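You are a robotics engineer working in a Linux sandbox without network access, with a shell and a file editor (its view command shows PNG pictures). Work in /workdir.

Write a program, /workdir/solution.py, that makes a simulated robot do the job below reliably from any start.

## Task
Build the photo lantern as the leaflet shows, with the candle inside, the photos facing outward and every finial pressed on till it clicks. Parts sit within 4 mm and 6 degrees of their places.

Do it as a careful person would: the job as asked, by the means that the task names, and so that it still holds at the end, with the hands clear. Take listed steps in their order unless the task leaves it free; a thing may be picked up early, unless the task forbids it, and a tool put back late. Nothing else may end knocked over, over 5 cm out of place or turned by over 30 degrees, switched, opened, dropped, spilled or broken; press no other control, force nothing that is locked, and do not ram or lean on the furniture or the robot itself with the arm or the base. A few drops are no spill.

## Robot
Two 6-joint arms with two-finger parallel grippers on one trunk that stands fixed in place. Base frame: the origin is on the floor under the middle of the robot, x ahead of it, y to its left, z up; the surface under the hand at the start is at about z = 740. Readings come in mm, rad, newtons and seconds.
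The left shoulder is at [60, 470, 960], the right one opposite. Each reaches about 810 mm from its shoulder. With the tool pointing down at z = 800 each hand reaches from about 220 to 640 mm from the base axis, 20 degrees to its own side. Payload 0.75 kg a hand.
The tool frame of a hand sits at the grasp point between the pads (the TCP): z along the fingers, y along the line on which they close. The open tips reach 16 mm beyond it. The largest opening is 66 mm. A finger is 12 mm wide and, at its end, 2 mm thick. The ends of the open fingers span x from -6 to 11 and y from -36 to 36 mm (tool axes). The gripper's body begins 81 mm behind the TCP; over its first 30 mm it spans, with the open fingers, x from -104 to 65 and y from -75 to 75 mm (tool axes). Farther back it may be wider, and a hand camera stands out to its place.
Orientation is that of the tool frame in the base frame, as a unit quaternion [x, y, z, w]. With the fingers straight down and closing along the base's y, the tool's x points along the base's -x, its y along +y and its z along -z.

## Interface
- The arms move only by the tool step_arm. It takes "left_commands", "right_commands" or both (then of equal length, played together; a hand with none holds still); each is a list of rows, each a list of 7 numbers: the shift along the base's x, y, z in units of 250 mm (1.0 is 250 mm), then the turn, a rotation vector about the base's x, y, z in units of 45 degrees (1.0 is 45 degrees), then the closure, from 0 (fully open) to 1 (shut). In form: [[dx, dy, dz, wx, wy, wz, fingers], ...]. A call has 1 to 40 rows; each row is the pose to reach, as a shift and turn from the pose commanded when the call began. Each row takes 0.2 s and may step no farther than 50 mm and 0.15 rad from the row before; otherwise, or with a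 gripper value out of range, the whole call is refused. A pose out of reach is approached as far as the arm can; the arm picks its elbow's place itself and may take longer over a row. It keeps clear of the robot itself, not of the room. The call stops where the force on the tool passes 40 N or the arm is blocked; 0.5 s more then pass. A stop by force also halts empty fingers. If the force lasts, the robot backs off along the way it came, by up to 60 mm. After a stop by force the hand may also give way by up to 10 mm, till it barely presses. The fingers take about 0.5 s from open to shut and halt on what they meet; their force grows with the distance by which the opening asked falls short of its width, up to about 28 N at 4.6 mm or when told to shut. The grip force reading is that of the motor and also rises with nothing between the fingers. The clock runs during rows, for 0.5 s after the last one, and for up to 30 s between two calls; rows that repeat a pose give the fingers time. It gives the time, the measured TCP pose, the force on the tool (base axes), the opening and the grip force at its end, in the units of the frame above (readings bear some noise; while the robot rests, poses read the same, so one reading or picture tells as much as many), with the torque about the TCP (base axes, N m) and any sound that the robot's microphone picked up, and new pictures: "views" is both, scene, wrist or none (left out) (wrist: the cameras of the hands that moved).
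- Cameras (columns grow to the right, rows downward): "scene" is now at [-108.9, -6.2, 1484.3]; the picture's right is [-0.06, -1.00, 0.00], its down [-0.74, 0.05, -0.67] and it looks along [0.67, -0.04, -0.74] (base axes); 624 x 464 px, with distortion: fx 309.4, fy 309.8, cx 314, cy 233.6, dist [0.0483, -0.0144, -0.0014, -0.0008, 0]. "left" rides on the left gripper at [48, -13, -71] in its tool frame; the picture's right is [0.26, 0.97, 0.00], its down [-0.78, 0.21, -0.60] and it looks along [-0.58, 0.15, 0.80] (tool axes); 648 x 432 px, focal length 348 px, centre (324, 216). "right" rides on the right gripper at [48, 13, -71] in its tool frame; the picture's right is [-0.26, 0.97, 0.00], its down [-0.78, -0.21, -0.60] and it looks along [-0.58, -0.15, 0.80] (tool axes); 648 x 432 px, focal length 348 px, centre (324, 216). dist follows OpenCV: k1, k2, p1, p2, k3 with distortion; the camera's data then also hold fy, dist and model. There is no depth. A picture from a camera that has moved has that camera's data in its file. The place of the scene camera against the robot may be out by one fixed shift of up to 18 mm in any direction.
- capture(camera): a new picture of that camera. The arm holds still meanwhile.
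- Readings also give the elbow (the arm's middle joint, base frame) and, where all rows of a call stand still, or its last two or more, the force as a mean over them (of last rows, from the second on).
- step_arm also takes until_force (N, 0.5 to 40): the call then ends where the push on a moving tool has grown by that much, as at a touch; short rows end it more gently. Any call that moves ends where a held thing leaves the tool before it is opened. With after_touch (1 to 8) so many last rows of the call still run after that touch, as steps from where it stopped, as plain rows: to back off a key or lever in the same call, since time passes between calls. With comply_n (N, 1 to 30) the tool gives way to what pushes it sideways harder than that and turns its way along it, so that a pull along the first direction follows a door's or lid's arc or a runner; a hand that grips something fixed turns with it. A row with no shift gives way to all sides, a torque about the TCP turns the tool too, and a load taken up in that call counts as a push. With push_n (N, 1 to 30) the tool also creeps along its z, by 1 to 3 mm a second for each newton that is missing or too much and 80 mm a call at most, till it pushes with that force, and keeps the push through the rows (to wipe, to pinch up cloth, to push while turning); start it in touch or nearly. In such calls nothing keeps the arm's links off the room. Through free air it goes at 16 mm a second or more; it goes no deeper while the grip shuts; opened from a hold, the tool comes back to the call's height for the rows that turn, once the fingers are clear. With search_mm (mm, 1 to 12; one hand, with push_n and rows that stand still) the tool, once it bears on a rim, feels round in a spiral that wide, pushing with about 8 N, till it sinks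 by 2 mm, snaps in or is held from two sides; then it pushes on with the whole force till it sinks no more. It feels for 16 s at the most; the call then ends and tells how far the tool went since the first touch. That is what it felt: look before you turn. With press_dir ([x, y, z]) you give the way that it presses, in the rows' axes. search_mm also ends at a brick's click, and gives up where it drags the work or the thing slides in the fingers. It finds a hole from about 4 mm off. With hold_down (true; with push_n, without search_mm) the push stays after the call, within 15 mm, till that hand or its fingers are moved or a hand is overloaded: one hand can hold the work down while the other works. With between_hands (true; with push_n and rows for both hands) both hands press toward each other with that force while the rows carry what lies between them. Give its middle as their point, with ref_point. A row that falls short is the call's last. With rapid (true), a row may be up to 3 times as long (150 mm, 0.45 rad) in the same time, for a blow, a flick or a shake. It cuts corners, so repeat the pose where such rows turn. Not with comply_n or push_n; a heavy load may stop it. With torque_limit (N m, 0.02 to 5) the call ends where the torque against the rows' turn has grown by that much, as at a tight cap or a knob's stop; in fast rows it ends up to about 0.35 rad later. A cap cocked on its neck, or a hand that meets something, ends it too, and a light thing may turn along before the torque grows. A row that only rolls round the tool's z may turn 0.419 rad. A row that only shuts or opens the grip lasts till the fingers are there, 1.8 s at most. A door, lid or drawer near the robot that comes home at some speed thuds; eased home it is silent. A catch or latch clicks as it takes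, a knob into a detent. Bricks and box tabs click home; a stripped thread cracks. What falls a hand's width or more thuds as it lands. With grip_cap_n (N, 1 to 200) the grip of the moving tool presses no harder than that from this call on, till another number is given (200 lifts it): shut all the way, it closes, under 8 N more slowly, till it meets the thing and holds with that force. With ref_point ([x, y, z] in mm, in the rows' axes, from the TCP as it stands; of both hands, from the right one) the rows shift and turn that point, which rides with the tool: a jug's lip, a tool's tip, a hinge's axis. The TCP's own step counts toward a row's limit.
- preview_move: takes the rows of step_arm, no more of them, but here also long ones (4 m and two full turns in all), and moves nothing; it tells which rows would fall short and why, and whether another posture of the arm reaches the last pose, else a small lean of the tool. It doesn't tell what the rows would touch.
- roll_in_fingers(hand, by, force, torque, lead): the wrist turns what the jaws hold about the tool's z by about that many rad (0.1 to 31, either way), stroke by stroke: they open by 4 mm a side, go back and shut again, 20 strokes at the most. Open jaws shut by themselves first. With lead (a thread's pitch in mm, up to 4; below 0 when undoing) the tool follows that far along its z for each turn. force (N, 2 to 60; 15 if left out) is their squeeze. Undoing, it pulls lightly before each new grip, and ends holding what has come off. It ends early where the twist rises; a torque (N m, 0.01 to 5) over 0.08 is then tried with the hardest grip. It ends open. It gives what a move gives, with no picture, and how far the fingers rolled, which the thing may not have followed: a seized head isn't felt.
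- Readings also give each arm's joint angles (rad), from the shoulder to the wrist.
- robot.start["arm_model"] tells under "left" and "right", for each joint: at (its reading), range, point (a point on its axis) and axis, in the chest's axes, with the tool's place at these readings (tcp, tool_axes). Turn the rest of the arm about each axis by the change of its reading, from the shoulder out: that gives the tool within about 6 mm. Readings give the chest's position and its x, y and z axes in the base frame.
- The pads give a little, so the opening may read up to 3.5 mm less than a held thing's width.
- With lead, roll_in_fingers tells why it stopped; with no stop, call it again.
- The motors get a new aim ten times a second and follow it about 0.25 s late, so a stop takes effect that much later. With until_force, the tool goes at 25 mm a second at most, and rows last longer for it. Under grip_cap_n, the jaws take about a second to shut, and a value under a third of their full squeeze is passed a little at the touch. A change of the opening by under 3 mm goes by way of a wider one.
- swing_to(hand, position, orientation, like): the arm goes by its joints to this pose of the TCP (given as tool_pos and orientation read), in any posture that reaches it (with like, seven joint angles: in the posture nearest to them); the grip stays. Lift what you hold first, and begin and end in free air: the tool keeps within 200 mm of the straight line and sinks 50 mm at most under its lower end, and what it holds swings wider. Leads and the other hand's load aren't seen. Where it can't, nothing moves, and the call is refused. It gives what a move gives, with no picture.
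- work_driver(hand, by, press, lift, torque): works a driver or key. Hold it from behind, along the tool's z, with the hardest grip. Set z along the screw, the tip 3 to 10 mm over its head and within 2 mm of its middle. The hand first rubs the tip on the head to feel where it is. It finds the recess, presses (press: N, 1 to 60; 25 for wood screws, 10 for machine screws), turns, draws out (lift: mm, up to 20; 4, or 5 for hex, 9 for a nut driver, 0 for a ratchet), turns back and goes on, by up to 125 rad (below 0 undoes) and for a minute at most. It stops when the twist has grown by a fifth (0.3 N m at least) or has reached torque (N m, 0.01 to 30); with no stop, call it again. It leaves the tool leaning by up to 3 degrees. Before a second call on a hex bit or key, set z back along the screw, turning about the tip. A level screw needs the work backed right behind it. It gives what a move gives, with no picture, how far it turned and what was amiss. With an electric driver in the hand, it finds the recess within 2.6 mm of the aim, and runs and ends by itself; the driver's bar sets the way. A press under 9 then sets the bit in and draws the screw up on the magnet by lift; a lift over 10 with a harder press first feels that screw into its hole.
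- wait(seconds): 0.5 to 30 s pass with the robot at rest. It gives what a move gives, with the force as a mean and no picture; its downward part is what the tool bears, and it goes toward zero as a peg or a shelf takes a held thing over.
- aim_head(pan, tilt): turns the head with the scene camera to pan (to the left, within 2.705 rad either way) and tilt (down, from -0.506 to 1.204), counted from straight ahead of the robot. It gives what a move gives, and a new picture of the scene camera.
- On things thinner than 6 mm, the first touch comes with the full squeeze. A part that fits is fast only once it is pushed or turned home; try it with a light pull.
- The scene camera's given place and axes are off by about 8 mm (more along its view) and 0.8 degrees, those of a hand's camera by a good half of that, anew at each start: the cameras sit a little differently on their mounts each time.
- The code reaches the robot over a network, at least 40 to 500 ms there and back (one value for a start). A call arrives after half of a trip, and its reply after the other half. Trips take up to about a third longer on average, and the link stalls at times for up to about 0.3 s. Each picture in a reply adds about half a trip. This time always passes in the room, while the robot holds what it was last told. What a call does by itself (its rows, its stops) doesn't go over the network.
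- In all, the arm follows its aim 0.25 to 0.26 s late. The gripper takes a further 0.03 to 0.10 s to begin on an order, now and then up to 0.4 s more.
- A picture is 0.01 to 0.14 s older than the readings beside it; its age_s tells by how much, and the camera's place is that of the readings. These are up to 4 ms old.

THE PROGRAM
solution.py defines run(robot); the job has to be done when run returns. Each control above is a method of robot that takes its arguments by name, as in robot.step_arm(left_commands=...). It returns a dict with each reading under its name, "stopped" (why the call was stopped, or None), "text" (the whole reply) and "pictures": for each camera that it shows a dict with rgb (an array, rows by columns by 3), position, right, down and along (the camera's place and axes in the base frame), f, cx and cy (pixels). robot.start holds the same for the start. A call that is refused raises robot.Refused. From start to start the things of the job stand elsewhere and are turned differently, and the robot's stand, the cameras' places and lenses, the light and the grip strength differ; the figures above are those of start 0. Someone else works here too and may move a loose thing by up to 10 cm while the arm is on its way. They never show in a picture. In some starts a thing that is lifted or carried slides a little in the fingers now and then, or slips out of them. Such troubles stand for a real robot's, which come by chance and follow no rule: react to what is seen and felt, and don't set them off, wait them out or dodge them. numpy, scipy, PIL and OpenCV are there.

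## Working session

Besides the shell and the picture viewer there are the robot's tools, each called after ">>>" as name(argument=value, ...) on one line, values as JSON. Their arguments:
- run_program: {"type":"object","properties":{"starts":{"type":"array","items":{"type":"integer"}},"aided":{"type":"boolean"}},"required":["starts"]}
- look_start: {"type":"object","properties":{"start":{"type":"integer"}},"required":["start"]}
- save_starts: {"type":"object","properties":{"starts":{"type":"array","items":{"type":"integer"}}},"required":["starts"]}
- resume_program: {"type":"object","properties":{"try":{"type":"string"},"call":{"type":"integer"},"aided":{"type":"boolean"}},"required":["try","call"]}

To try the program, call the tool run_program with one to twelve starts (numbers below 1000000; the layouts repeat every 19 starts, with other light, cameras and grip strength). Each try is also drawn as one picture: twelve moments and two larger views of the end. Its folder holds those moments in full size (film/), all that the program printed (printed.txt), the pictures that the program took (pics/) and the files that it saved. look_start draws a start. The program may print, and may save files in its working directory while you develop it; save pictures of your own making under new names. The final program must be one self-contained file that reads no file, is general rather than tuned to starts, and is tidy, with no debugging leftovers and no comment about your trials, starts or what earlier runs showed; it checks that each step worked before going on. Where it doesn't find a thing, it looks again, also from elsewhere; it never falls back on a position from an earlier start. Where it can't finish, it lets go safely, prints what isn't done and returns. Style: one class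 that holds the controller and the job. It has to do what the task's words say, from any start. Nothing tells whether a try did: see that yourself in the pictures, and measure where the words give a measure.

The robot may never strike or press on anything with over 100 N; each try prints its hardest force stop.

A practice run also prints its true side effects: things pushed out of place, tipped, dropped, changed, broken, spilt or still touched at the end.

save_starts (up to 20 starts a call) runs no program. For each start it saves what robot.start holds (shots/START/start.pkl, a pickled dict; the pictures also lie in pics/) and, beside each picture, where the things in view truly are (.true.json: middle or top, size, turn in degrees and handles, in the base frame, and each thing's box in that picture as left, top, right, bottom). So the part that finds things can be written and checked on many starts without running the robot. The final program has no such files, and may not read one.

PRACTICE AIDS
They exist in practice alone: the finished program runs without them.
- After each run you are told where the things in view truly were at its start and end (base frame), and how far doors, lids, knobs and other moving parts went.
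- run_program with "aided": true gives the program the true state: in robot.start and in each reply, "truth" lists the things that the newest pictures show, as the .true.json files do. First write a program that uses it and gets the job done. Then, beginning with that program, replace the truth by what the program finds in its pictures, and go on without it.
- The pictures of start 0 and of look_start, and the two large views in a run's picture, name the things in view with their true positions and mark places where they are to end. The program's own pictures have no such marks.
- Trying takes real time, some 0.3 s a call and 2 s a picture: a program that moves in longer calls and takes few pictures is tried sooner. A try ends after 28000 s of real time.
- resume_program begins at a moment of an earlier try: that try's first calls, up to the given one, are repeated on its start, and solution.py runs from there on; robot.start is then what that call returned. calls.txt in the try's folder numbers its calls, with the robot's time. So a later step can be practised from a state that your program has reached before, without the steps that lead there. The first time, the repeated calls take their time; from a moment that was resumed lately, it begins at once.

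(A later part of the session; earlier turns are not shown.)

```bash
cd /workdir && ls && wc -l src/* && cat src/10_geometry* src/20_parts*
```

```text
__pycache__
dev
mk.sh
pics
runs
shots
solution.py
src
start0
tmp
  155 src/10_geometry.py
  110 src/20_parts.py
  387 src/30_vision.py
  283 src/40_control.py
  198 src/50_looking.py
  441 src/60_job.py
    4 src/90_main.py
 1578 total
"""Builds the photo lantern: pillars, candle, top, photo slides and finials, in the leaflet's order.

Lengths are in mm and angles in rad. A pose is a 4 x 4 matrix in the robot's base frame.
"""
from itertools import product
from types import SimpleNamespace

import cv2
import numpy as np
from scipy.optimize import least_squares
from scipy.spatial.transform import Rotation

DEG = np.pi / 180
SIXTH = np.pi / 3
UP = np.array([0.0, 0.0, 1.0])


# ---------------------------------------------------------------- poses

def shift(x, y=None, z=0.0):
    pose = np.eye(4)
    pose[:3, 3] = x if y is None else (x, y, z)
    return pose


def turn(vector):
    pose = np.eye(4)
    pose[:3, :3] = cv2.Rodrigues(np.asarray(vector, float))[0]
    return pose


def turn_y(angle):
    c, s = np.cos(angle), np.sin(angle)
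    return np.array([[c, 0, s, 0], [0, 1, 0, 0], [-s, 0, c, 0], [0, 0, 0, 1.0]])


def turn_z(angle):
    c, s = np.cos(angle), np.sin(angle)
    return np.array([[c, -s, 0, 0], [s, c, 0, 0], [0, 0, 1, 0], [0, 0, 0, 1.0]])


def inverse(pose):
    back = np.eye(4)
    back[:3, :3] = pose[:3, :3].T
    back[:3, 3] = -pose[:3, :3].T @ pose[:3, 3]
    return back


def carry(pose, points):
    return np.asarray(points, float) @ pose[:3, :3].T + pose[:3, 3]


def place(pose):
    return pose[:3, 3].copy()


def yaw(pose):
    return np.arctan2(pose[1, 0], pose[0, 0])


def lean(pose):
    return np.arccos(np.clip(pose[2, 2], -1, 1))


def nudged(pose, step):
    """The pose shifted by step[:3] and turned about its own origin by step[3:], in base axes."""
    moved = turn(step[3:]) @ pose
    moved[:3, 3] = pose[:3, 3] + step[:3]
    return moved


def gap(start, goal):
    """The step that nudges start into goal."""
    spin = Rotation.from_matrix(goal[:3, :3] @ start[:3, :3].T).as_rotvec()
    return np.r_[goal[:3, 3] - start[:3, 3], spin]


def raised(pose, height):
    return shift(0, 0, height) @ pose


def levelled(pose, height=None):
    return shift(*pose[:2, 3], pose[2, 3] if height is None else height) @ turn_z(yaw(pose))


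def wrap(angle, period=2 * np.pi):
    return (angle + period / 2) % period - period / 2


def level(angle):
    return np.array([np.cos(angle), np.sin(angle), 0.0])


def apart(a, b):
    """The horizontal distance between two points."""
    return np.hypot(a[0] - b[0], a[1] - b[1])


def pointing(point, heading, tilt, roll=0.0):
    """A tool pose whose fingers point down and, by tilt, toward heading; its camera trails."""
    return shift(point) @ turn_z(heading) @ turn_y(np.pi - tilt) @ turn_z(roll)


# ---------------------------------------------------------------- the arms

SIDE = {"left": 1, "right": -1}
UPPER_ARM, FOREARM, WRIST = np.hypot(60, 300), 300.0, 200.0
ELBOW_SET = np.arctan2(60, 300)
JOINT_LOW = np.array([-2.0, -1.5, 0.60, -2.9, 0.25, -2.9])
JOINT_HIGH = np.array([2.0, 1.2, 2.85, 2.9, 2.15, 2.9])
OPENING = 66.0


def shoulder(hand):
    return np.array([60.0, 470.0 * SIDE[hand], 960.0])


def bearing(hand, point):
    return np.arctan2(point[1] - shoulder(hand)[1], point[0] - shoulder(hand)[0])


def forward(hand, q):
    """The tool's pose for six joint angles."""
    return (shift(shoulder(hand)) @ turn_z(q[0]) @ turn_y(q[1]) @ shift(60, 0, 300) @ turn_y(q[2])
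            @ shift(0, 0, FOREARM) @ turn_z(q[3]) @ turn_y(q[4]) @ turn_z(q[5]) @ shift(0, 0, WRIST))


def backward(hand, pose):
    """The joint angles, elbow up, that come nearest to a tool pose."""
    wrist = pose[:3, 3] - WRIST * pose[:3, 2] - shoulder(hand)
    bend = np.arccos(np.clip((wrist @ wrist - UPPER_ARM ** 2 - FOREARM ** 2) / (2 * UPPER_ARM * FOREARM), -1, 1))
    rise = (np.arctan2(np.hypot(wrist[0], wrist[1]), wrist[2])
            - np.arctan2(FOREARM * np.sin(bend), UPPER_ARM + FOREARM * np.cos(bend)))
    waist = np.arctan2(wrist[1], wrist[0])
    m = (turn_z(waist) @ turn_y(rise + bend))[:3, :3].T @ pose[:3, :3]
    return np.array([waist, rise - ELBOW_SET, bend + ELBOW_SET, np.arctan2(m[1, 2], m[0, 2]),
                     np.arccos(np.clip(m[2, 2], -1, 1)), np.arctan2(m[2, 1], -m[2, 0])])


def sag(q):
    """By how much each joint's order must lead it: to bear the arm's weight, and to overcome its friction."""
    upper, fore = UPPER_ARM * np.sin(q[1] + ELBOW_SET) / FOREARM, np.sin(q[1] + q[2])
    ahead, aside, _ = (turn_y(q[1] + q[2]) @ turn_z(q[3]) @ turn_y(q[4]))[:3, 2]
    weight = [0, -15.5 * upper - 12.2 * fore - 3.7 * ahead, -9.2 * fore, 7.3 * aside, -10 * ahead, 0]
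    friction = [5.0, max(4.0, 10.7 + 9.2 * (upper + fore - 1.5)), 6.2, 0.6, 0.4, 5.6]
    return np.array(weight) / 1000, np.array(friction) / 1000


def camera_mount(hand):
    """The pose that a hand's camera is meant to have in the tool frame."""
    s = SIDE[hand]
    axes = np.array([[0.2559 * s, 0.9667, 0], [-0.7756, 0.2053 * s, -0.5969], [-0.577, 0.1528 * s, 0.8023]]).T
    mount = shift(48.05, -12.75 * s, -70.8)
    mount[:3, :3] = Rotation.from_matrix(axes).as_matrix()
    return mount


# ---------------------------------------------------------------- the parts, each with its origin under its middle

TABLE = 740.0
BASE_HEIGHT, TOP_HEIGHT, KNOB_HEIGHT, RACK_HEIGHT = 23.5, 6.0, 20.0, 25.0
HOLE_DEPTH, RECESS_DEPTH = 17.5, 5.0
PLATE_RADIUS, HOLE_CIRCLE, SLOT_LENGTH = 100.0, 82.0, 65.6
SLOT_CIRCLE = HOLE_CIRCLE * np.cos(SIXTH / 2)
PILLAR_SHOULDER, PILLAR_LENGTH, PILLAR_PITCH = 118.5, 133.0, 44.0
SLIDE_WIDTH, SLIDE_THICKNESS, SLIDE_BODY, SLIDE_LENGTH = 63.8, 2.9, 113.7, 127.0
TAB_WIDTH, TAB_THICKNESS = 43.4, 7.5
CANDLE_RADIUS, CANDLE_BODY, CANDLE_LENGTH = 20.5, 48.0, 68.0
FINIAL_RADIUS, FINIAL_LENGTH = 9.0, 25.0


def lathe(profile, sides=32):
    """The corners of a convex solid of revolution, from (radius, height) pairs."""
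    return np.array([r * level(2 * np.pi * k / sides) + z * UP for r, z in profile for k in range(sides)])


def block(length, width, low, high):
    return np.array(list(product((-length / 2, length / 2), (-width / 2, width / 2), (low, high))))


def plate_rims(height, hole_radius, slot_width, recess_radius=0.0):
    """Points on the edges of a plate's upper face, each with the direction in which the face ends."""
    rims = []
    for k in range(6):
        corner, out, along = level(k * SIXTH), level((k + 0.5) * SIXTH), level((k + 2) * SIXTH)
        rims += [(out * PLATE_RADIUS * np.cos(SIXTH / 2) + along * s, out) for s in np.linspace(-46, 46, 16)]
        rims += [(corner * HOLE_CIRCLE + level(a) * hole_radius, -level(a)) for a in np.arange(12) * SIXTH / 2]
        for side in (1, -1):
            rims += [(out * (SLOT_CIRCLE + side * slot_width / 2) + along * s, -side * out)
                     for s in np.linspace(-29, 29, 12)]
            rims += [(out * (SLOT_CIRCLE + s) + along * side * SLOT_LENGTH / 2, -side * along) for s in (-0.6, 0.6)]
    if recess_radius:
        rims += [(level(a) * recess_radius, -level(a)) for a in np.arange(30) * SIXTH / 5]
    rims = np.array(rims)
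    rims[:, 0, 2] = height
    return rims


def shape(colour, *solids, rims=None, symmetry=1):
    return SimpleNamespace(colour=colour, solids=solids, rims=rims, symmetry=symmetry)


def sunk(model, depth):
    """What shows of a part that stands so deep in a hole."""
    return shape(model.colour, *(np.maximum(corners, (-np.inf, -np.inf, depth)) for corners in model.solids))


BASE = shape("wood", lathe([(PLATE_RADIUS, 0), (PLATE_RADIUS, BASE_HEIGHT)], 6),
             rims=plate_rims(BASE_HEIGHT, 6.05, 5.85, 21.35), symmetry=6)
TOP = shape("wood", lathe([(PLATE_RADIUS, 0), (PLATE_RADIUS, TOP_HEIGHT)], 6),
            lathe([(22, TOP_HEIGHT), (22, TOP_HEIGHT + KNOB_HEIGHT)], 6),
            rims=plate_rims(TOP_HEIGHT, 4.25, 4.25), symmetry=6)
PILLAR = shape("brown", lathe([(4.8, 0), (5.7, 1), (5.7, PILLAR_SHOULDER)]),
               lathe([(3.4, PILLAR_SHOULDER), (3.4, PILLAR_LENGTH - 4), (1.2, PILLAR_LENGTH)], 16), symmetry=24)
CANDLE = shape("white", lathe([(CANDLE_RADIUS, 0), (CANDLE_RADIUS, CANDLE_BODY)], 48), symmetry=24)
FINIAL = shape("gold", lathe([(FINIAL_RADIUS, 0), (FINIAL_RADIUS, 12), (7.5, 17), (4.5, 22), (1, FINIAL_LENGTH)], 24),
               symmetry=24)
SLIDES = {colour: shape(colour, block(SLIDE_WIDTH, SLIDE_THICKNESS, 0, SLIDE_BODY),
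                        block(TAB_WIDTH, TAB_THICKNESS, SLIDE_BODY, SLIDE_LENGTH))
          for colour in ("blue", "orange", "green")}
ANY_SLIDE = shape("card", *SLIDES["blue"].solids)
PILLAR_RACK = shape("rack", block(260, 55, 0, RACK_HEIGHT))
SLIDE_RACK = shape("rack", block(270, 124, 0, RACK_HEIGHT))
PILLAR_PLACES = [shift((k - 2.5) * PILLAR_PITCH, 0, 6) for k in range(6)]
SLIDE_PLACES = [shift(x, y, 6) for y in (-38, 38) for x in (-90, 0, 90)]
LEAFLET = shape("white", *(np.array([(168 * t, y, 260 * t) for t in (k / 8, (k + 1) / 8) for y in (-215, 215)])
                           for k in range(8)))
PILLAR_SEATS = [shift(level(k * SIXTH) * HOLE_CIRCLE + (BASE_HEIGHT - HOLE_DEPTH) * UP) for k in range(6)]
CANDLE_SEAT = shift(0, 0, BASE_HEIGHT - RECESS_DEPTH)
TOP_SEAT = shift(0, 0, BASE_HEIGHT - HOLE_DEPTH + PILLAR_SHOULDER)
FINIAL_SEATS = [TOP_SEAT @ shift(level(k * SIXTH) * HOLE_CIRCLE + TOP_HEIGHT * UP) for k in range(6)]
SLIDE_SEATS = [TOP_SEAT @ turn_z((k + 2) * SIXTH) @ shift(0, -SLOT_CIRCLE, TOP_HEIGHT - SLIDE_BODY) for k in range(6)]
SLIDE_ORDER = ("blue", "orange", "green") * 2


# ---------------------------------------------------------------- the hand, in its tool frame

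FINGER_SECTIONS = ((16.3, (-1.6, 8.0), (0.0, 2.5)), (-40.0, (-21.8, 18.7), (5.5, 29.0)))
PAD_MIDDLE = 2.5


def finger(opening, side, depths=(16.3, -55.0), steps=2):
    """Points on one finger, in sections across it."""
    (z0, *tip), (z1, *root) = FINGER_SECTIONS
    points = []
    for z in depths:
        xs, ys = np.array(tip) + (np.array(root) - tip) * (max(z, -60) - z0) / (z1 - z0)
        points += [(x, side * (y + opening / 2), z) for x in np.linspace(*xs, steps) for y in np.linspace(*ys, steps)]
    return np.array(points)


def filled(xs, ys, zs, step=7.0):
    """Points on the faces of a box."""
    points = np.array(list(product(*(np.linspace(a, b, int((b - a) / step) + 2) for a, b in (xs, ys, zs)))))
    return points[((points == points.min(0)) | (points == points.max(0))).any(1)]


def hand_points(hand, opening):
    """Points on the fingers, the camera and the body of a hand; all but the fingers with room to spare."""
    camera_y = -15 * SIDE[hand]
    return np.concatenate([finger(opening, side, np.r_[16.3:-30:-4, -36:-80:-8], 4) for side in (1, -1)]
                          + [filled((40, 70), (camera_y - 15, camera_y + 15), (-95, -64)),
                             filled((-24, 24), (-79, 79), (-111, -77), 9),
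                             filled((-108, -50), (-26, 26), (-135, -96), 9),
                             lathe([(50, z) for z in np.arange(-120, -260, -12)], 30)])
```

```bash
cd /workdir && cat src/30_vision* 
```

```text
# ---------------------------------------------------------------- seeing

MAT_TINT = np.array([-0.39, 0.0, -0.20])
RED, BLUE, LIGHT, WARM = (1, 0, 0), (0, 1, 0), (0, 0, 1), (1, 0.3, 0)
COLOURS = {  # ramps (measure, its value for "not at all", its value for "fully"), all of which must hold
    "mat": [(RED, -0.15, -0.28), (BLUE, -0.45, -0.33), (BLUE, 0.1, -0.03)],
    "wood": [(RED, 0.0, 0.07), (RED, 0.3, 0.21), (BLUE, -0.1, -0.19), (BLUE, -0.62, -0.5), (LIGHT, 0.1, 0.45)],
    "rack": [(RED, 0.12, 0.2), (RED, 0.45, 0.35), (BLUE, -0.66, -0.54), (LIGHT, -0.6, -0.3), (LIGHT, 0.65, 0.4)],
    "brown": [(RED, 0.02, 0.24), (BLUE, -0.8, -0.62), (LIGHT, 0.6, -0.5)],
    "white": [(RED, -0.16, -0.05), (RED, 0.13, 0.06), (BLUE, -0.33, -0.22), (BLUE, 0.1, 0.03), (LIGHT, 0.0, 0.5)],
    "gold": [(RED, -0.1, 0.08), (WARM, 0.2, 0.08), (BLUE, -0.42, -0.75)],
    "blue": [(RED, -0.1, -0.3), (BLUE, 0.05, 0.35)],
    "orange": [(RED, 0.25, 0.42), (BLUE, -0.42, -0.65)],
    "green": [(RED, -0.25, -0.42), (BLUE, -0.28, -0.5)],
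}


def given_pose(picture):
    pose = shift(picture["position"])
    axes = np.stack([picture["right"], picture["down"], picture["along"]], 1)
    pose[:3, :3] = Rotation.from_matrix(axes).as_matrix()
    return pose


def make_view(picture, pose=None):
    """A picture made ready for measuring: free of distortion and with its colours told against the mat's."""
    rgb = np.asarray(picture["rgb"], np.float32)
    f, centre = picture["f"], np.array([picture["cx"], picture["cy"]], float) - 0.5
    if picture.get("dist") is not None:
        given = np.array([[f, 0, centre[0]], [0, picture.get("fy", f), centre[1]], [0, 0, 1]])
        square = np.array([[f, 0, centre[0]], [0, f, centre[1]], [0, 0, 1]])
        rgb = cv2.undistort(rgb, given, np.asarray(picture["dist"], float), None, square)
    pose = given_pose(picture) if pose is None else pose
    logs = np.log(cv2.GaussianBlur(rgb, (0, 0), 0.6) + 2)
    mat = (2 * logs[..., 1] - logs[..., 0] - logs[..., 2] > 0.35) & (logs[..., 1] > logs[..., 0] + 0.15) & (rgb[..., 1] > 30)
    logs -= np.median(logs[mat], 0) if mat.sum() > 3000 else np.log(95) + MAT_TINT
    logs += MAT_TINT.astype(np.float32)
    return SimpleNamespace(rgb=rgb, linear=255 * (rgb / 255) ** 2.2, f=f, centre=centre, pose=pose, maps={},
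                           hidden=np.zeros(rgb.shape[:2], np.uint8),
                           red=logs[..., 0] - logs[..., 1], blue=logs[..., 2] - logs[..., 1], light=logs[..., 1])


def likeness(view, colour):
    """How much each pixel looks like a colour, from 0 to 1."""
    if colour == "card":
        return np.maximum.reduce([likeness(view, name) for name in SLIDES])
    if colour not in view.maps:
        result = np.ones(view.light.shape, np.float32)
        for (to_red, to_blue, to_light), none, full in COLOURS[colour]:
            value = to_red * view.red + to_blue * view.blue + to_light * view.light
            result = np.minimum(result, np.clip((value - none) / (full - none), 0, 1))
        view.maps[colour] = result.astype(np.float32)
    return view.maps[colour]


def project(view, points):
    local = carry(inverse(view.pose), points)
    return local[..., :2] / np.maximum(local[..., 2:], 1.0) * view.f + view.centre


def on_plane(view, pixels, height):
    """The points at a height that show in these pixels."""
    pixels = np.asarray(pixels, float)
    rays = np.concatenate([(pixels - view.centre) / view.f, np.ones_like(pixels[..., :1])], -1) @ view.pose[:3, :3].T
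    return place(view.pose) + rays * ((height - view.pose[2, 3]) / np.minimum(rays[..., 2:], -1e-3))


def sample(image, pixels, outside=np.nan):
    flat = np.asarray(pixels, np.float32).reshape(-1, 2)
    padded = np.resize(flat, (-(-len(flat) // 1024), 1024, 2))
    values = cv2.remap(image, padded, None, cv2.INTER_LINEAR, borderValue=(outside,) * 4)
    return values.reshape((-1,) + image.shape[2:])[:len(flat)].reshape(np.shape(pixels)[:-1] + image.shape[2:])


def cover(view, solids, margin=2):
    """The pixels that the hand's own fingers or these convex solids hide."""
    mask = view.hidden.copy()
    for corners in solids:
        corners = corners[carry(inverse(view.pose), corners)[:, 2] > 5]
        if len(corners) > 2:
            hull = cv2.convexHull(np.round(np.clip(project(view, corners), -5e3, 5e3)).astype(np.int32))
            cv2.fillConvexPoly(mask, hull, 1)
    return cv2.dilate(mask, np.ones((2 * margin + 1,) * 2, np.uint8))


def solids_of(model, pose):
    return [carry(pose, corners) for corners in model.solids]


def outline(view, model, pose):
    """Points of a part (in its own frame) that lie on edges in the picture, and the outward normals there."""
    if model.rims is not None:
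        points, out = model.rims[:, 0], model.rims[:, 1]
        here = project(view, carry(pose, points))
        along = project(view, carry(pose, points + 0.1 * np.cross(out, UP))) - here
        normals = along[:, ::-1] * [1, -1] / (np.linalg.norm(along, axis=1, keepdims=True) + 1e-9)
        return points, normals * np.sign(((project(view, carry(pose, points + 0.1 * out)) - here) * normals).sum(1))[:, None]
    pixels = [project(view, corners).astype(np.float32) for corners in solids_of(model, pose)]
    hulls = [cv2.convexHull(p, returnPoints=False)[:, 0] for p in pixels]
    points, normals = [], []
    for k, (corners, hull) in enumerate(zip(model.solids, hulls)):
        start, end = pixels[k][hull], pixels[k][np.roll(hull, -1)]
        lengths = np.linalg.norm(end - start, axis=1) + 1e-9
        ends = np.cumsum(lengths)
        count = int(np.clip(ends[-1] / 3, 16, 220))
        stations = (np.arange(count) + 0.5) / count * ends[-1]
        edge = np.searchsorted(ends, stations)
        share = 1 - (ends[edge] - stations) / lengths[edge]
        depth = np.maximum(carry(inverse(view.pose) @ pose, corners)[:, 2], 1.0)
        near, far = hull[edge], np.roll(hull, -1)[edge]
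        at = start[edge] + share[:, None] * (end - start)[edge]
        share = share * depth[near] / (share * depth[near] + (1 - share) * depth[far])
        normal = ((end - start) / lengths[:, None])[edge][:, ::-1] * [1, -1]
        normal *= np.sign(((at - pixels[k].mean(0)) * normal).sum(1))[:, None]
        free = np.ones(count, bool)
        for other in set(range(len(hulls))) - {k}:
            free &= [cv2.pointPolygonTest(pixels[other][hulls[other]], tuple(map(float, p)), True) < -1.5 for p in at]
        points.append((corners[near] + share[:, None] * (corners[far] - corners[near]))[free])
        normals.append(normal[free])
    return np.concatenate(points), np.concatenate(normals)


def find_edges(view, model, pixels, normals, reach):
    """How far along each normal the part's colour ends, and whether it does so there."""
    offsets = np.arange(-reach - 2.5, reach + 2.6, 0.5)
    spots = pixels[:, None] + normals[:, None] * offsets[:, None]
    like = sample(view.light * 1.6 if model.rims is not None else likeness(view, model.colour), spots)
    slope, linear = (np.linalg.norm(rgb[:, 2:] - rgb[:, :-2], axis=2) for rgb in (sample(view.rgb, spots), sample(view.linear, spots)))
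    slope, linear = (np.nan_to_num(s + np.roll(s, 1, 1) / 2 + np.roll(s, -1, 1) / 2) / 2 for s in (slope, linear))
    n = len(offsets) - 10
    drop = sum(like[:, k:k + n] - like[:, 10 - k:10 - k + n] for k in (1, 2, 3)) / 3
    score = np.nan_to_num(np.clip(drop, 0, 1)) * np.sqrt(slope[:, 4:-4]) * np.exp(-0.5 * (offsets[5:-5] / (reach + 1)) ** 2)
    rows, best = np.arange(len(pixels)), score.argmax(1)
    peak = best + 4 + np.stack([linear[rows, best + 4 + k] for k in range(-3, 4)], 1).argmax(1) - 3
    a, b, c = linear[rows, peak - 1], linear[rows, peak], linear[rows, peak + 1]
    found = offsets[peak + 1] + 0.5 * np.clip(0.5 * (a - c) / np.minimum(a - 2 * b + c, -1e-6), -1, 1)
    return found, (np.nan_to_num(drop[rows, best]) > 0.2) & (slope[rows, peak] > 3)


def spread(shifts, turns, axes=None, lever=(0, 0, 0)):
    """A pose's covariance from its doubt along and about three axes that meet a lever's length before its origin."""
    frame = np.kron(np.eye(2), np.eye(3) if axes is None else axes[:3, :3])
    frame[:3, 3:] = np.cross(frame[3:, 3:].T, lever).T
    return frame @ np.diag(np.r_[np.broadcast_to(shifts, 3), np.broadcast_to(turns, 3) * DEG] ** 2) @ frame.T


def fit(view, model, guess, doubt, hidden=None, start=None, reaches=(8, 5, 3, 2, 1.5, 1.5)):
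    """Moves a part's edges onto those in the picture, weighed against a guess and its covariance."""
    pose, prior = (guess if start is None else start), np.linalg.inv(doubt)
    hidden = cover(view, []) if hidden is None else hidden
    result = SimpleNamespace(pose=pose, doubt=doubt, share=0.0, count=0, seen=0)
    for reach in reaches:
        points, normals = outline(view, model, pose)
        pixels = project(view, carry(pose, points))
        shown = (sample(hidden, pixels, 1) == 0) & (sample(hidden, pixels + 3 * normals, 1) == 0)
        if shown.sum() < 8:
            return result
        points, normals, pixels = points[shown], normals[shown], pixels[shown]
        offsets, good = find_edges(view, model, pixels, normals, reach)
        targets = pixels + normals * offsets[:, None]
        scale = max(0.45, reach / 4)
        for _ in range(4):
            world = carry(pose, points)
            local = carry(inverse(view.pose), world)
            misses = ((targets - project(view, world)) * normals).sum(1)
            slopes = np.c_[normals, -(normals * local[:, :2]).sum(1) / local[:, 2]] * (view.f / local[:, 2:]) @ view.pose[:3, :3].T
            jacobian = np.c_[slopes, np.cross(world - place(pose), slopes)]
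            weights = good / (1 + (misses / scale) ** 2) ** 2 / scale ** 2 * min(1.0, 80 / len(points))
            information = jacobian.T @ (jacobian * weights[:, None]) + prior
            pose = nudged(pose, np.linalg.solve(information, jacobian.T @ (weights * misses) + prior @ gap(pose, guess)))
        agree = good & (np.abs(misses) < 1.0)
        result = SimpleNamespace(pose=pose, doubt=np.linalg.inv(information), share=agree.mean(), count=int(agree.sum()),
                                 seen=len(points), pixels=targets, agree=agree, misses=misses, points=points)
    return result


def poses_around(pose, span, step, turns=(0.0,), lifts=(0.0,)):
    """Poses on a level grid round a pose, each also turned about the upright and lifted."""
    line = np.arange(-np.floor(span / step), np.floor(span / step) + 1) * step
    spots = np.array([(x, y, z) for x in line for y in line for z in lifts if np.hypot(x, y) <= span + 1e-6])
    return poses_at(place(pose) + spots, [turn_z(angle) @ pose for angle in turns])


def poses_at(spots, attitudes):
    poses = np.tile(np.array(attitudes), (len(spots), 1, 1))
    poses[:, :3, 3] = np.repeat(spots, len(attitudes), axis=0)
    return poses


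def match(view, group, poses, hidden=None, depth=2.5):
    """Scores poses of a group of (model, pose in the group) by the colours just in and outside their outlines."""
    hidden = cover(view, []) if hidden is None else hidden
    usual, scores = poses[len(poses) // 2], np.zeros(len(poses))
    for model, local in group:
        points, normals = outline(view, model, usual @ local)
        if model.rims is not None:
            rim = np.linalg.norm(points[:, :2], axis=1) > 80
            rim &= (points * model.rims[:, 1]).sum(1) > 86
            points, normals = points[rim], normals[rim]
        keep = slice(None, None, max(1, len(points) * len(group) // 100))
        world, normals = carry(usual @ local, points[keep]), normals[keep]
        across = normals @ view.pose[:3, :2].T * carry(inverse(view.pose), world)[:, 2:] * depth / view.f
        like = cv2.GaussianBlur(likeness(view, model.colour), (0, 0), depth / 2)
        like[hidden > 0] = np.nan
        inner, outer = (sample(like, project(view, carry(inverse(usual), world + side * across)
                                             @ poses[:, :3, :3].transpose(0, 2, 1) + poses[:, None, :3, 3]))
                        for side in (-1, 1))
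        scores += np.nan_to_num(inner - outer).mean(1) / len(group)
    return scores


def best_match(view, group, poses, hidden=None, depth=2.5):
    scores = match(view, group, poses, hidden, depth)
    return poses[scores.argmax()], scores.max()


def alone(model):
    return [(model, np.eye(4))]


def mat_outline(view):
    """The corners of the mat on the table."""
    mask = cv2.morphologyEx((likeness(view, "mat") > 0.5).astype(np.uint8), cv2.MORPH_OPEN, np.ones((3, 3)))
    _, labels, stats, _ = cv2.connectedComponentsWithStats(mask)
    rows, columns = np.nonzero(labels == 1 + stats[1:, cv2.CC_STAT_AREA].argmax())
    return on_plane(view, cv2.convexHull(np.c_[columns, rows].astype(np.int32))[:, 0], TABLE)


def footprint(points):
    return cv2.convexHull(points[:, :2].astype(np.float32))[:, 0]


def inside(corners, point):
    """How far a point lies inside a level polygon; below 0 outside."""
    return cv2.pointPolygonTest(corners[:, :2].astype(np.float32), (float(point[0]), float(point[1])), True)


def candidates(view, mat, group, turns, count, spacing, hidden=None):
    """The best poses, with their scores, of a group that stands somewhere on the mat."""
    model, local = group[0]
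    spots = np.array([(x, y, TABLE) for x in np.arange(mat[:, 0].min(), 850, 7.0) for y in np.arange(-750, 750, 7.0)])
    like = cv2.dilate(likeness(view, model.colour), np.ones((7 if len(group) == 1 else 25,) * 2))
    middle = local[2, 3] + model.solids[0][:, 2].mean()
    spots = spots[sample(like, project(view, spots + middle * UP), 0) > 0.5]
    spots = [spot for spot in spots if inside(mat, spot) > 0]
    if not spots:
        return []
    poses = poses_at(spots, [turn_z(angle) for angle in turns])
    scores, found = match(view, group, poses, hidden, 1.2), []
    while len(found) < count + 1 and scores.max() > 0:
        top = poses[scores.argmax()]
        spins = np.linspace(-4, 4, 9) * DEG if len(turns) > 1 else (0.0,)
        found.append(best_match(view, group, poses_around(top, 8, 2, spins), hidden, 1.2))
        scores[np.linalg.norm(poses[:, :3, 3] - place(top), axis=1) < spacing] = 0
    return sorted(found, key=lambda entry: -entry[1])[:count]


def find_plate(view, model, guess, doubt, hidden=None):
    """Fits a plate whose place is known to within a covariance."""
    sigma = np.sqrt(np.diag(doubt))
    if sigma[0] <= 3:
        return fit(view, model, guess, doubt, hidden, None, (6, 4, 2, 1.5, 1.5))
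    turns = np.arange(-1, 1.01, 1 / 3) * min(3 * sigma[5], 27 * DEG)
    fits = []
    for lift in (0.0, 15.0, -15.0, 30.0, -30.0)[:5 if sigma[2] > 5 else 1]:
        start = best_match(view, alone(model), poses_around(guess, 3 * sigma[0], 6, turns, [lift]), hidden, 7)[0]
        start = best_match(view, alone(model), poses_around(start, 6, 2, np.arange(-6, 7, 1.5) * DEG), hidden, 4)[0]
        fits.append(fit(view, model, guess, doubt, hidden, start, (16, 12, 8, 5, 3, 2, 1.5, 1.5)))
        if fits[-1].share > 0.7:
            break
    return max(fits, key=lambda found: found.share)


def is_thick(view, pose):
    """How little mat shows where the near side of a plate as thick as the base would be."""
    side = carry(pose, lathe([(PLATE_RADIUS, 7)], 6))
    side = np.concatenate([side * t + np.roll(side, 1, 0) * (1 - t) for t in (0.25, 0.5, 0.75)])
    near = np.argsort(np.linalg.norm(side - place(view.pose), axis=1))[:6]
    return 1 - np.nanmean(sample(likeness(view, "mat"), project(view, side[near])))


# ---------------------------------------------------------------- how the arms truly stand

# An arm's errors: six joint offsets, a shift of its foot, and a shift and a turn of its camera.
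ERROR_SPREAD = np.r_[np.array([1.2, 0.5, 0.5, 3.0, 3.0, 3.0]) * DEG, 6, 6, 6, 4, 4, 4, np.full(3, 0.45 * DEG)]
MOUNTS = {hand: camera_mount(hand) for hand in SIDE}


def true_tool(hand, joints, errors):
    return shift(errors[6:9]) @ forward(hand, joints + errors[:6])


def true_mount(hand, errors):
    return nudged(MOUNTS[hand], errors[9:])


def calibrate(sightings, errors):
    """The errors of both arms that explain sightings of level plates; those of one spot show the same pose."""
    spots = list(dict.fromkeys(s.spot for s in sightings))
    firsts = [next(s for s in sightings if s.spot == spot) for spot in spots]
    seen = [true_tool(s.hand, s.joints, errors[s.hand]) @ true_mount(s.hand, errors[s.hand]) @ s.plate for s in firsts]
    whiten = [np.linalg.cholesky(np.linalg.inv(s.doubt + spread([0.15, 0.15, 0.2], 0.07))).T for s in sightings]

    def unpack(x):
        return dict(zip(SIDE, x[:30].reshape(2, 15) * ERROR_SPREAD))

    def misfit(x):
        trial, rows = unpack(x), [x[:30]]
        mounts = {hand: true_mount(hand, trial[hand]) for hand in SIDE}
        for s, weight in zip(sightings, whiten):
            at = x[30 + 3 * spots.index(s.spot):][:3]
            plate = true_tool(s.hand, s.joints, trial[s.hand]) @ mounts[s.hand] @ s.plate
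            rows.append(weight @ np.r_[place(plate) - (at[0], at[1], s.height), -plate[1, 2], plate[0, 2],
                                       wrap(yaw(plate) - at[2] * DEG, SIXTH)])
        return np.concatenate(rows)

    start = np.concatenate([errors[hand] / ERROR_SPREAD for hand in SIDE] + [(*p[:2, 3], yaw(p) / DEG) for p in seen])
    solved = least_squares(misfit, start, loss="soft_l1", f_scale=2.0, max_nfev=25)
    return unpack(solved.x), solved.fun[30:].reshape(-1, 6)


def tool_of(arm, joints=None):
    """Where an arm's tool truly is."""
    return true_tool(arm.name, arm.joints if joints is None else joints, arm.errors)


def joints_for(arm, pose):
    return backward(arm.name, shift(-arm.errors[6:9]) @ pose) - arm.errors[:6]


def reachable(arm, joints):
    """Whether the joints are within their ranges and the wrist is off the robot's body."""
    wrist = carry(forward(arm.name, joints), (0, 0, -WRIST))
    return (joints > JOINT_LOW).all() and (joints < JOINT_HIGH).all() and (wrist[0] > 215 or wrist[2] > 1040)


def straight(arm, start, goal, pace=25.0):
    """The joint angles along a straight line between two poses, pulled in where it leaves the reach."""
    step = gap(start, goal)
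    count = int(np.ceil(max(np.linalg.norm(step[:3]) / pace, np.linalg.norm(step[3:]) / pace * 330, 1e-3)))
    path = []
    for share in np.arange(count + 1) / count:
        pose = nudged(start, step * share)
        while (joints := joints_for(arm, pose))[2] < 0.45:
            pose = shift(-2 * level(joints[0])) @ pose
        path.append(joints)
    return path


def paced(arm, path):
    """A path cut into rows that are short enough, ending slowly so that the joints stop where they should."""
    rows = [path[0]]
    for start, end in zip(path, path[1:]):
        step = gap(forward(arm.name, start), forward(arm.name, end))
        count = int(np.ceil(max(np.linalg.norm(step[:3]) / 26, np.linalg.norm(step[3:]) / 0.08, np.abs(end - start).max() / 0.08)))
        rows += [start + (end - start) * k / count for k in range(1, count + 1)]
    last, before = rows[-1], rows[max(len(rows) - 2, 0)]
    return rows[1:-1] + [last + (before - last) * share for share in (0.4, 0.2, 0.08, 0.02, 0.0)]


# ---------------------------------------------------------------- keeping clear

CELL, GROUND_CORNER, GROUND_SIZE = 2.0, np.array([100.0, -900.0]), (900, 450)


def height_map(solids, margin):
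    """The height of the highest solid within a margin of each spot on the table."""
    heights = np.full(GROUND_SIZE, TABLE, np.float32)
    for corners in sorted(solids, key=lambda corners: corners[:, 2].max()):
        cells = np.round((corners[:, :2] - GROUND_CORNER) / CELL).astype(np.int32)
        cv2.fillConvexPoly(heights, cv2.convexHull(cells), float(corners[:, 2].max()))
    return cv2.dilate(heights, cv2.getStructuringElement(cv2.MORPH_ELLIPSE, (2 * int(margin / CELL) + 1,) * 2))


def headroom(heights, points):
    """How far the lowest of some points is above a height map."""
    x, y = np.clip(np.round((points[:, :2] - GROUND_CORNER) / CELL).astype(int), 0, np.array(GROUND_SIZE[::-1]) - 1).T
    return (points[:, 2] - heights[y, x]).min()


def bulk(model):
    """Points on a cylinder round a part."""
    corners = np.concatenate(model.solids)
    radius = np.hypot(corners[:, 0], corners[:, 1]).max()
    return lathe([(radius * 0.4, 0), (radius * 0.7, 0), (radius, 0), (radius, corners[:, 2].max())], 24)
```

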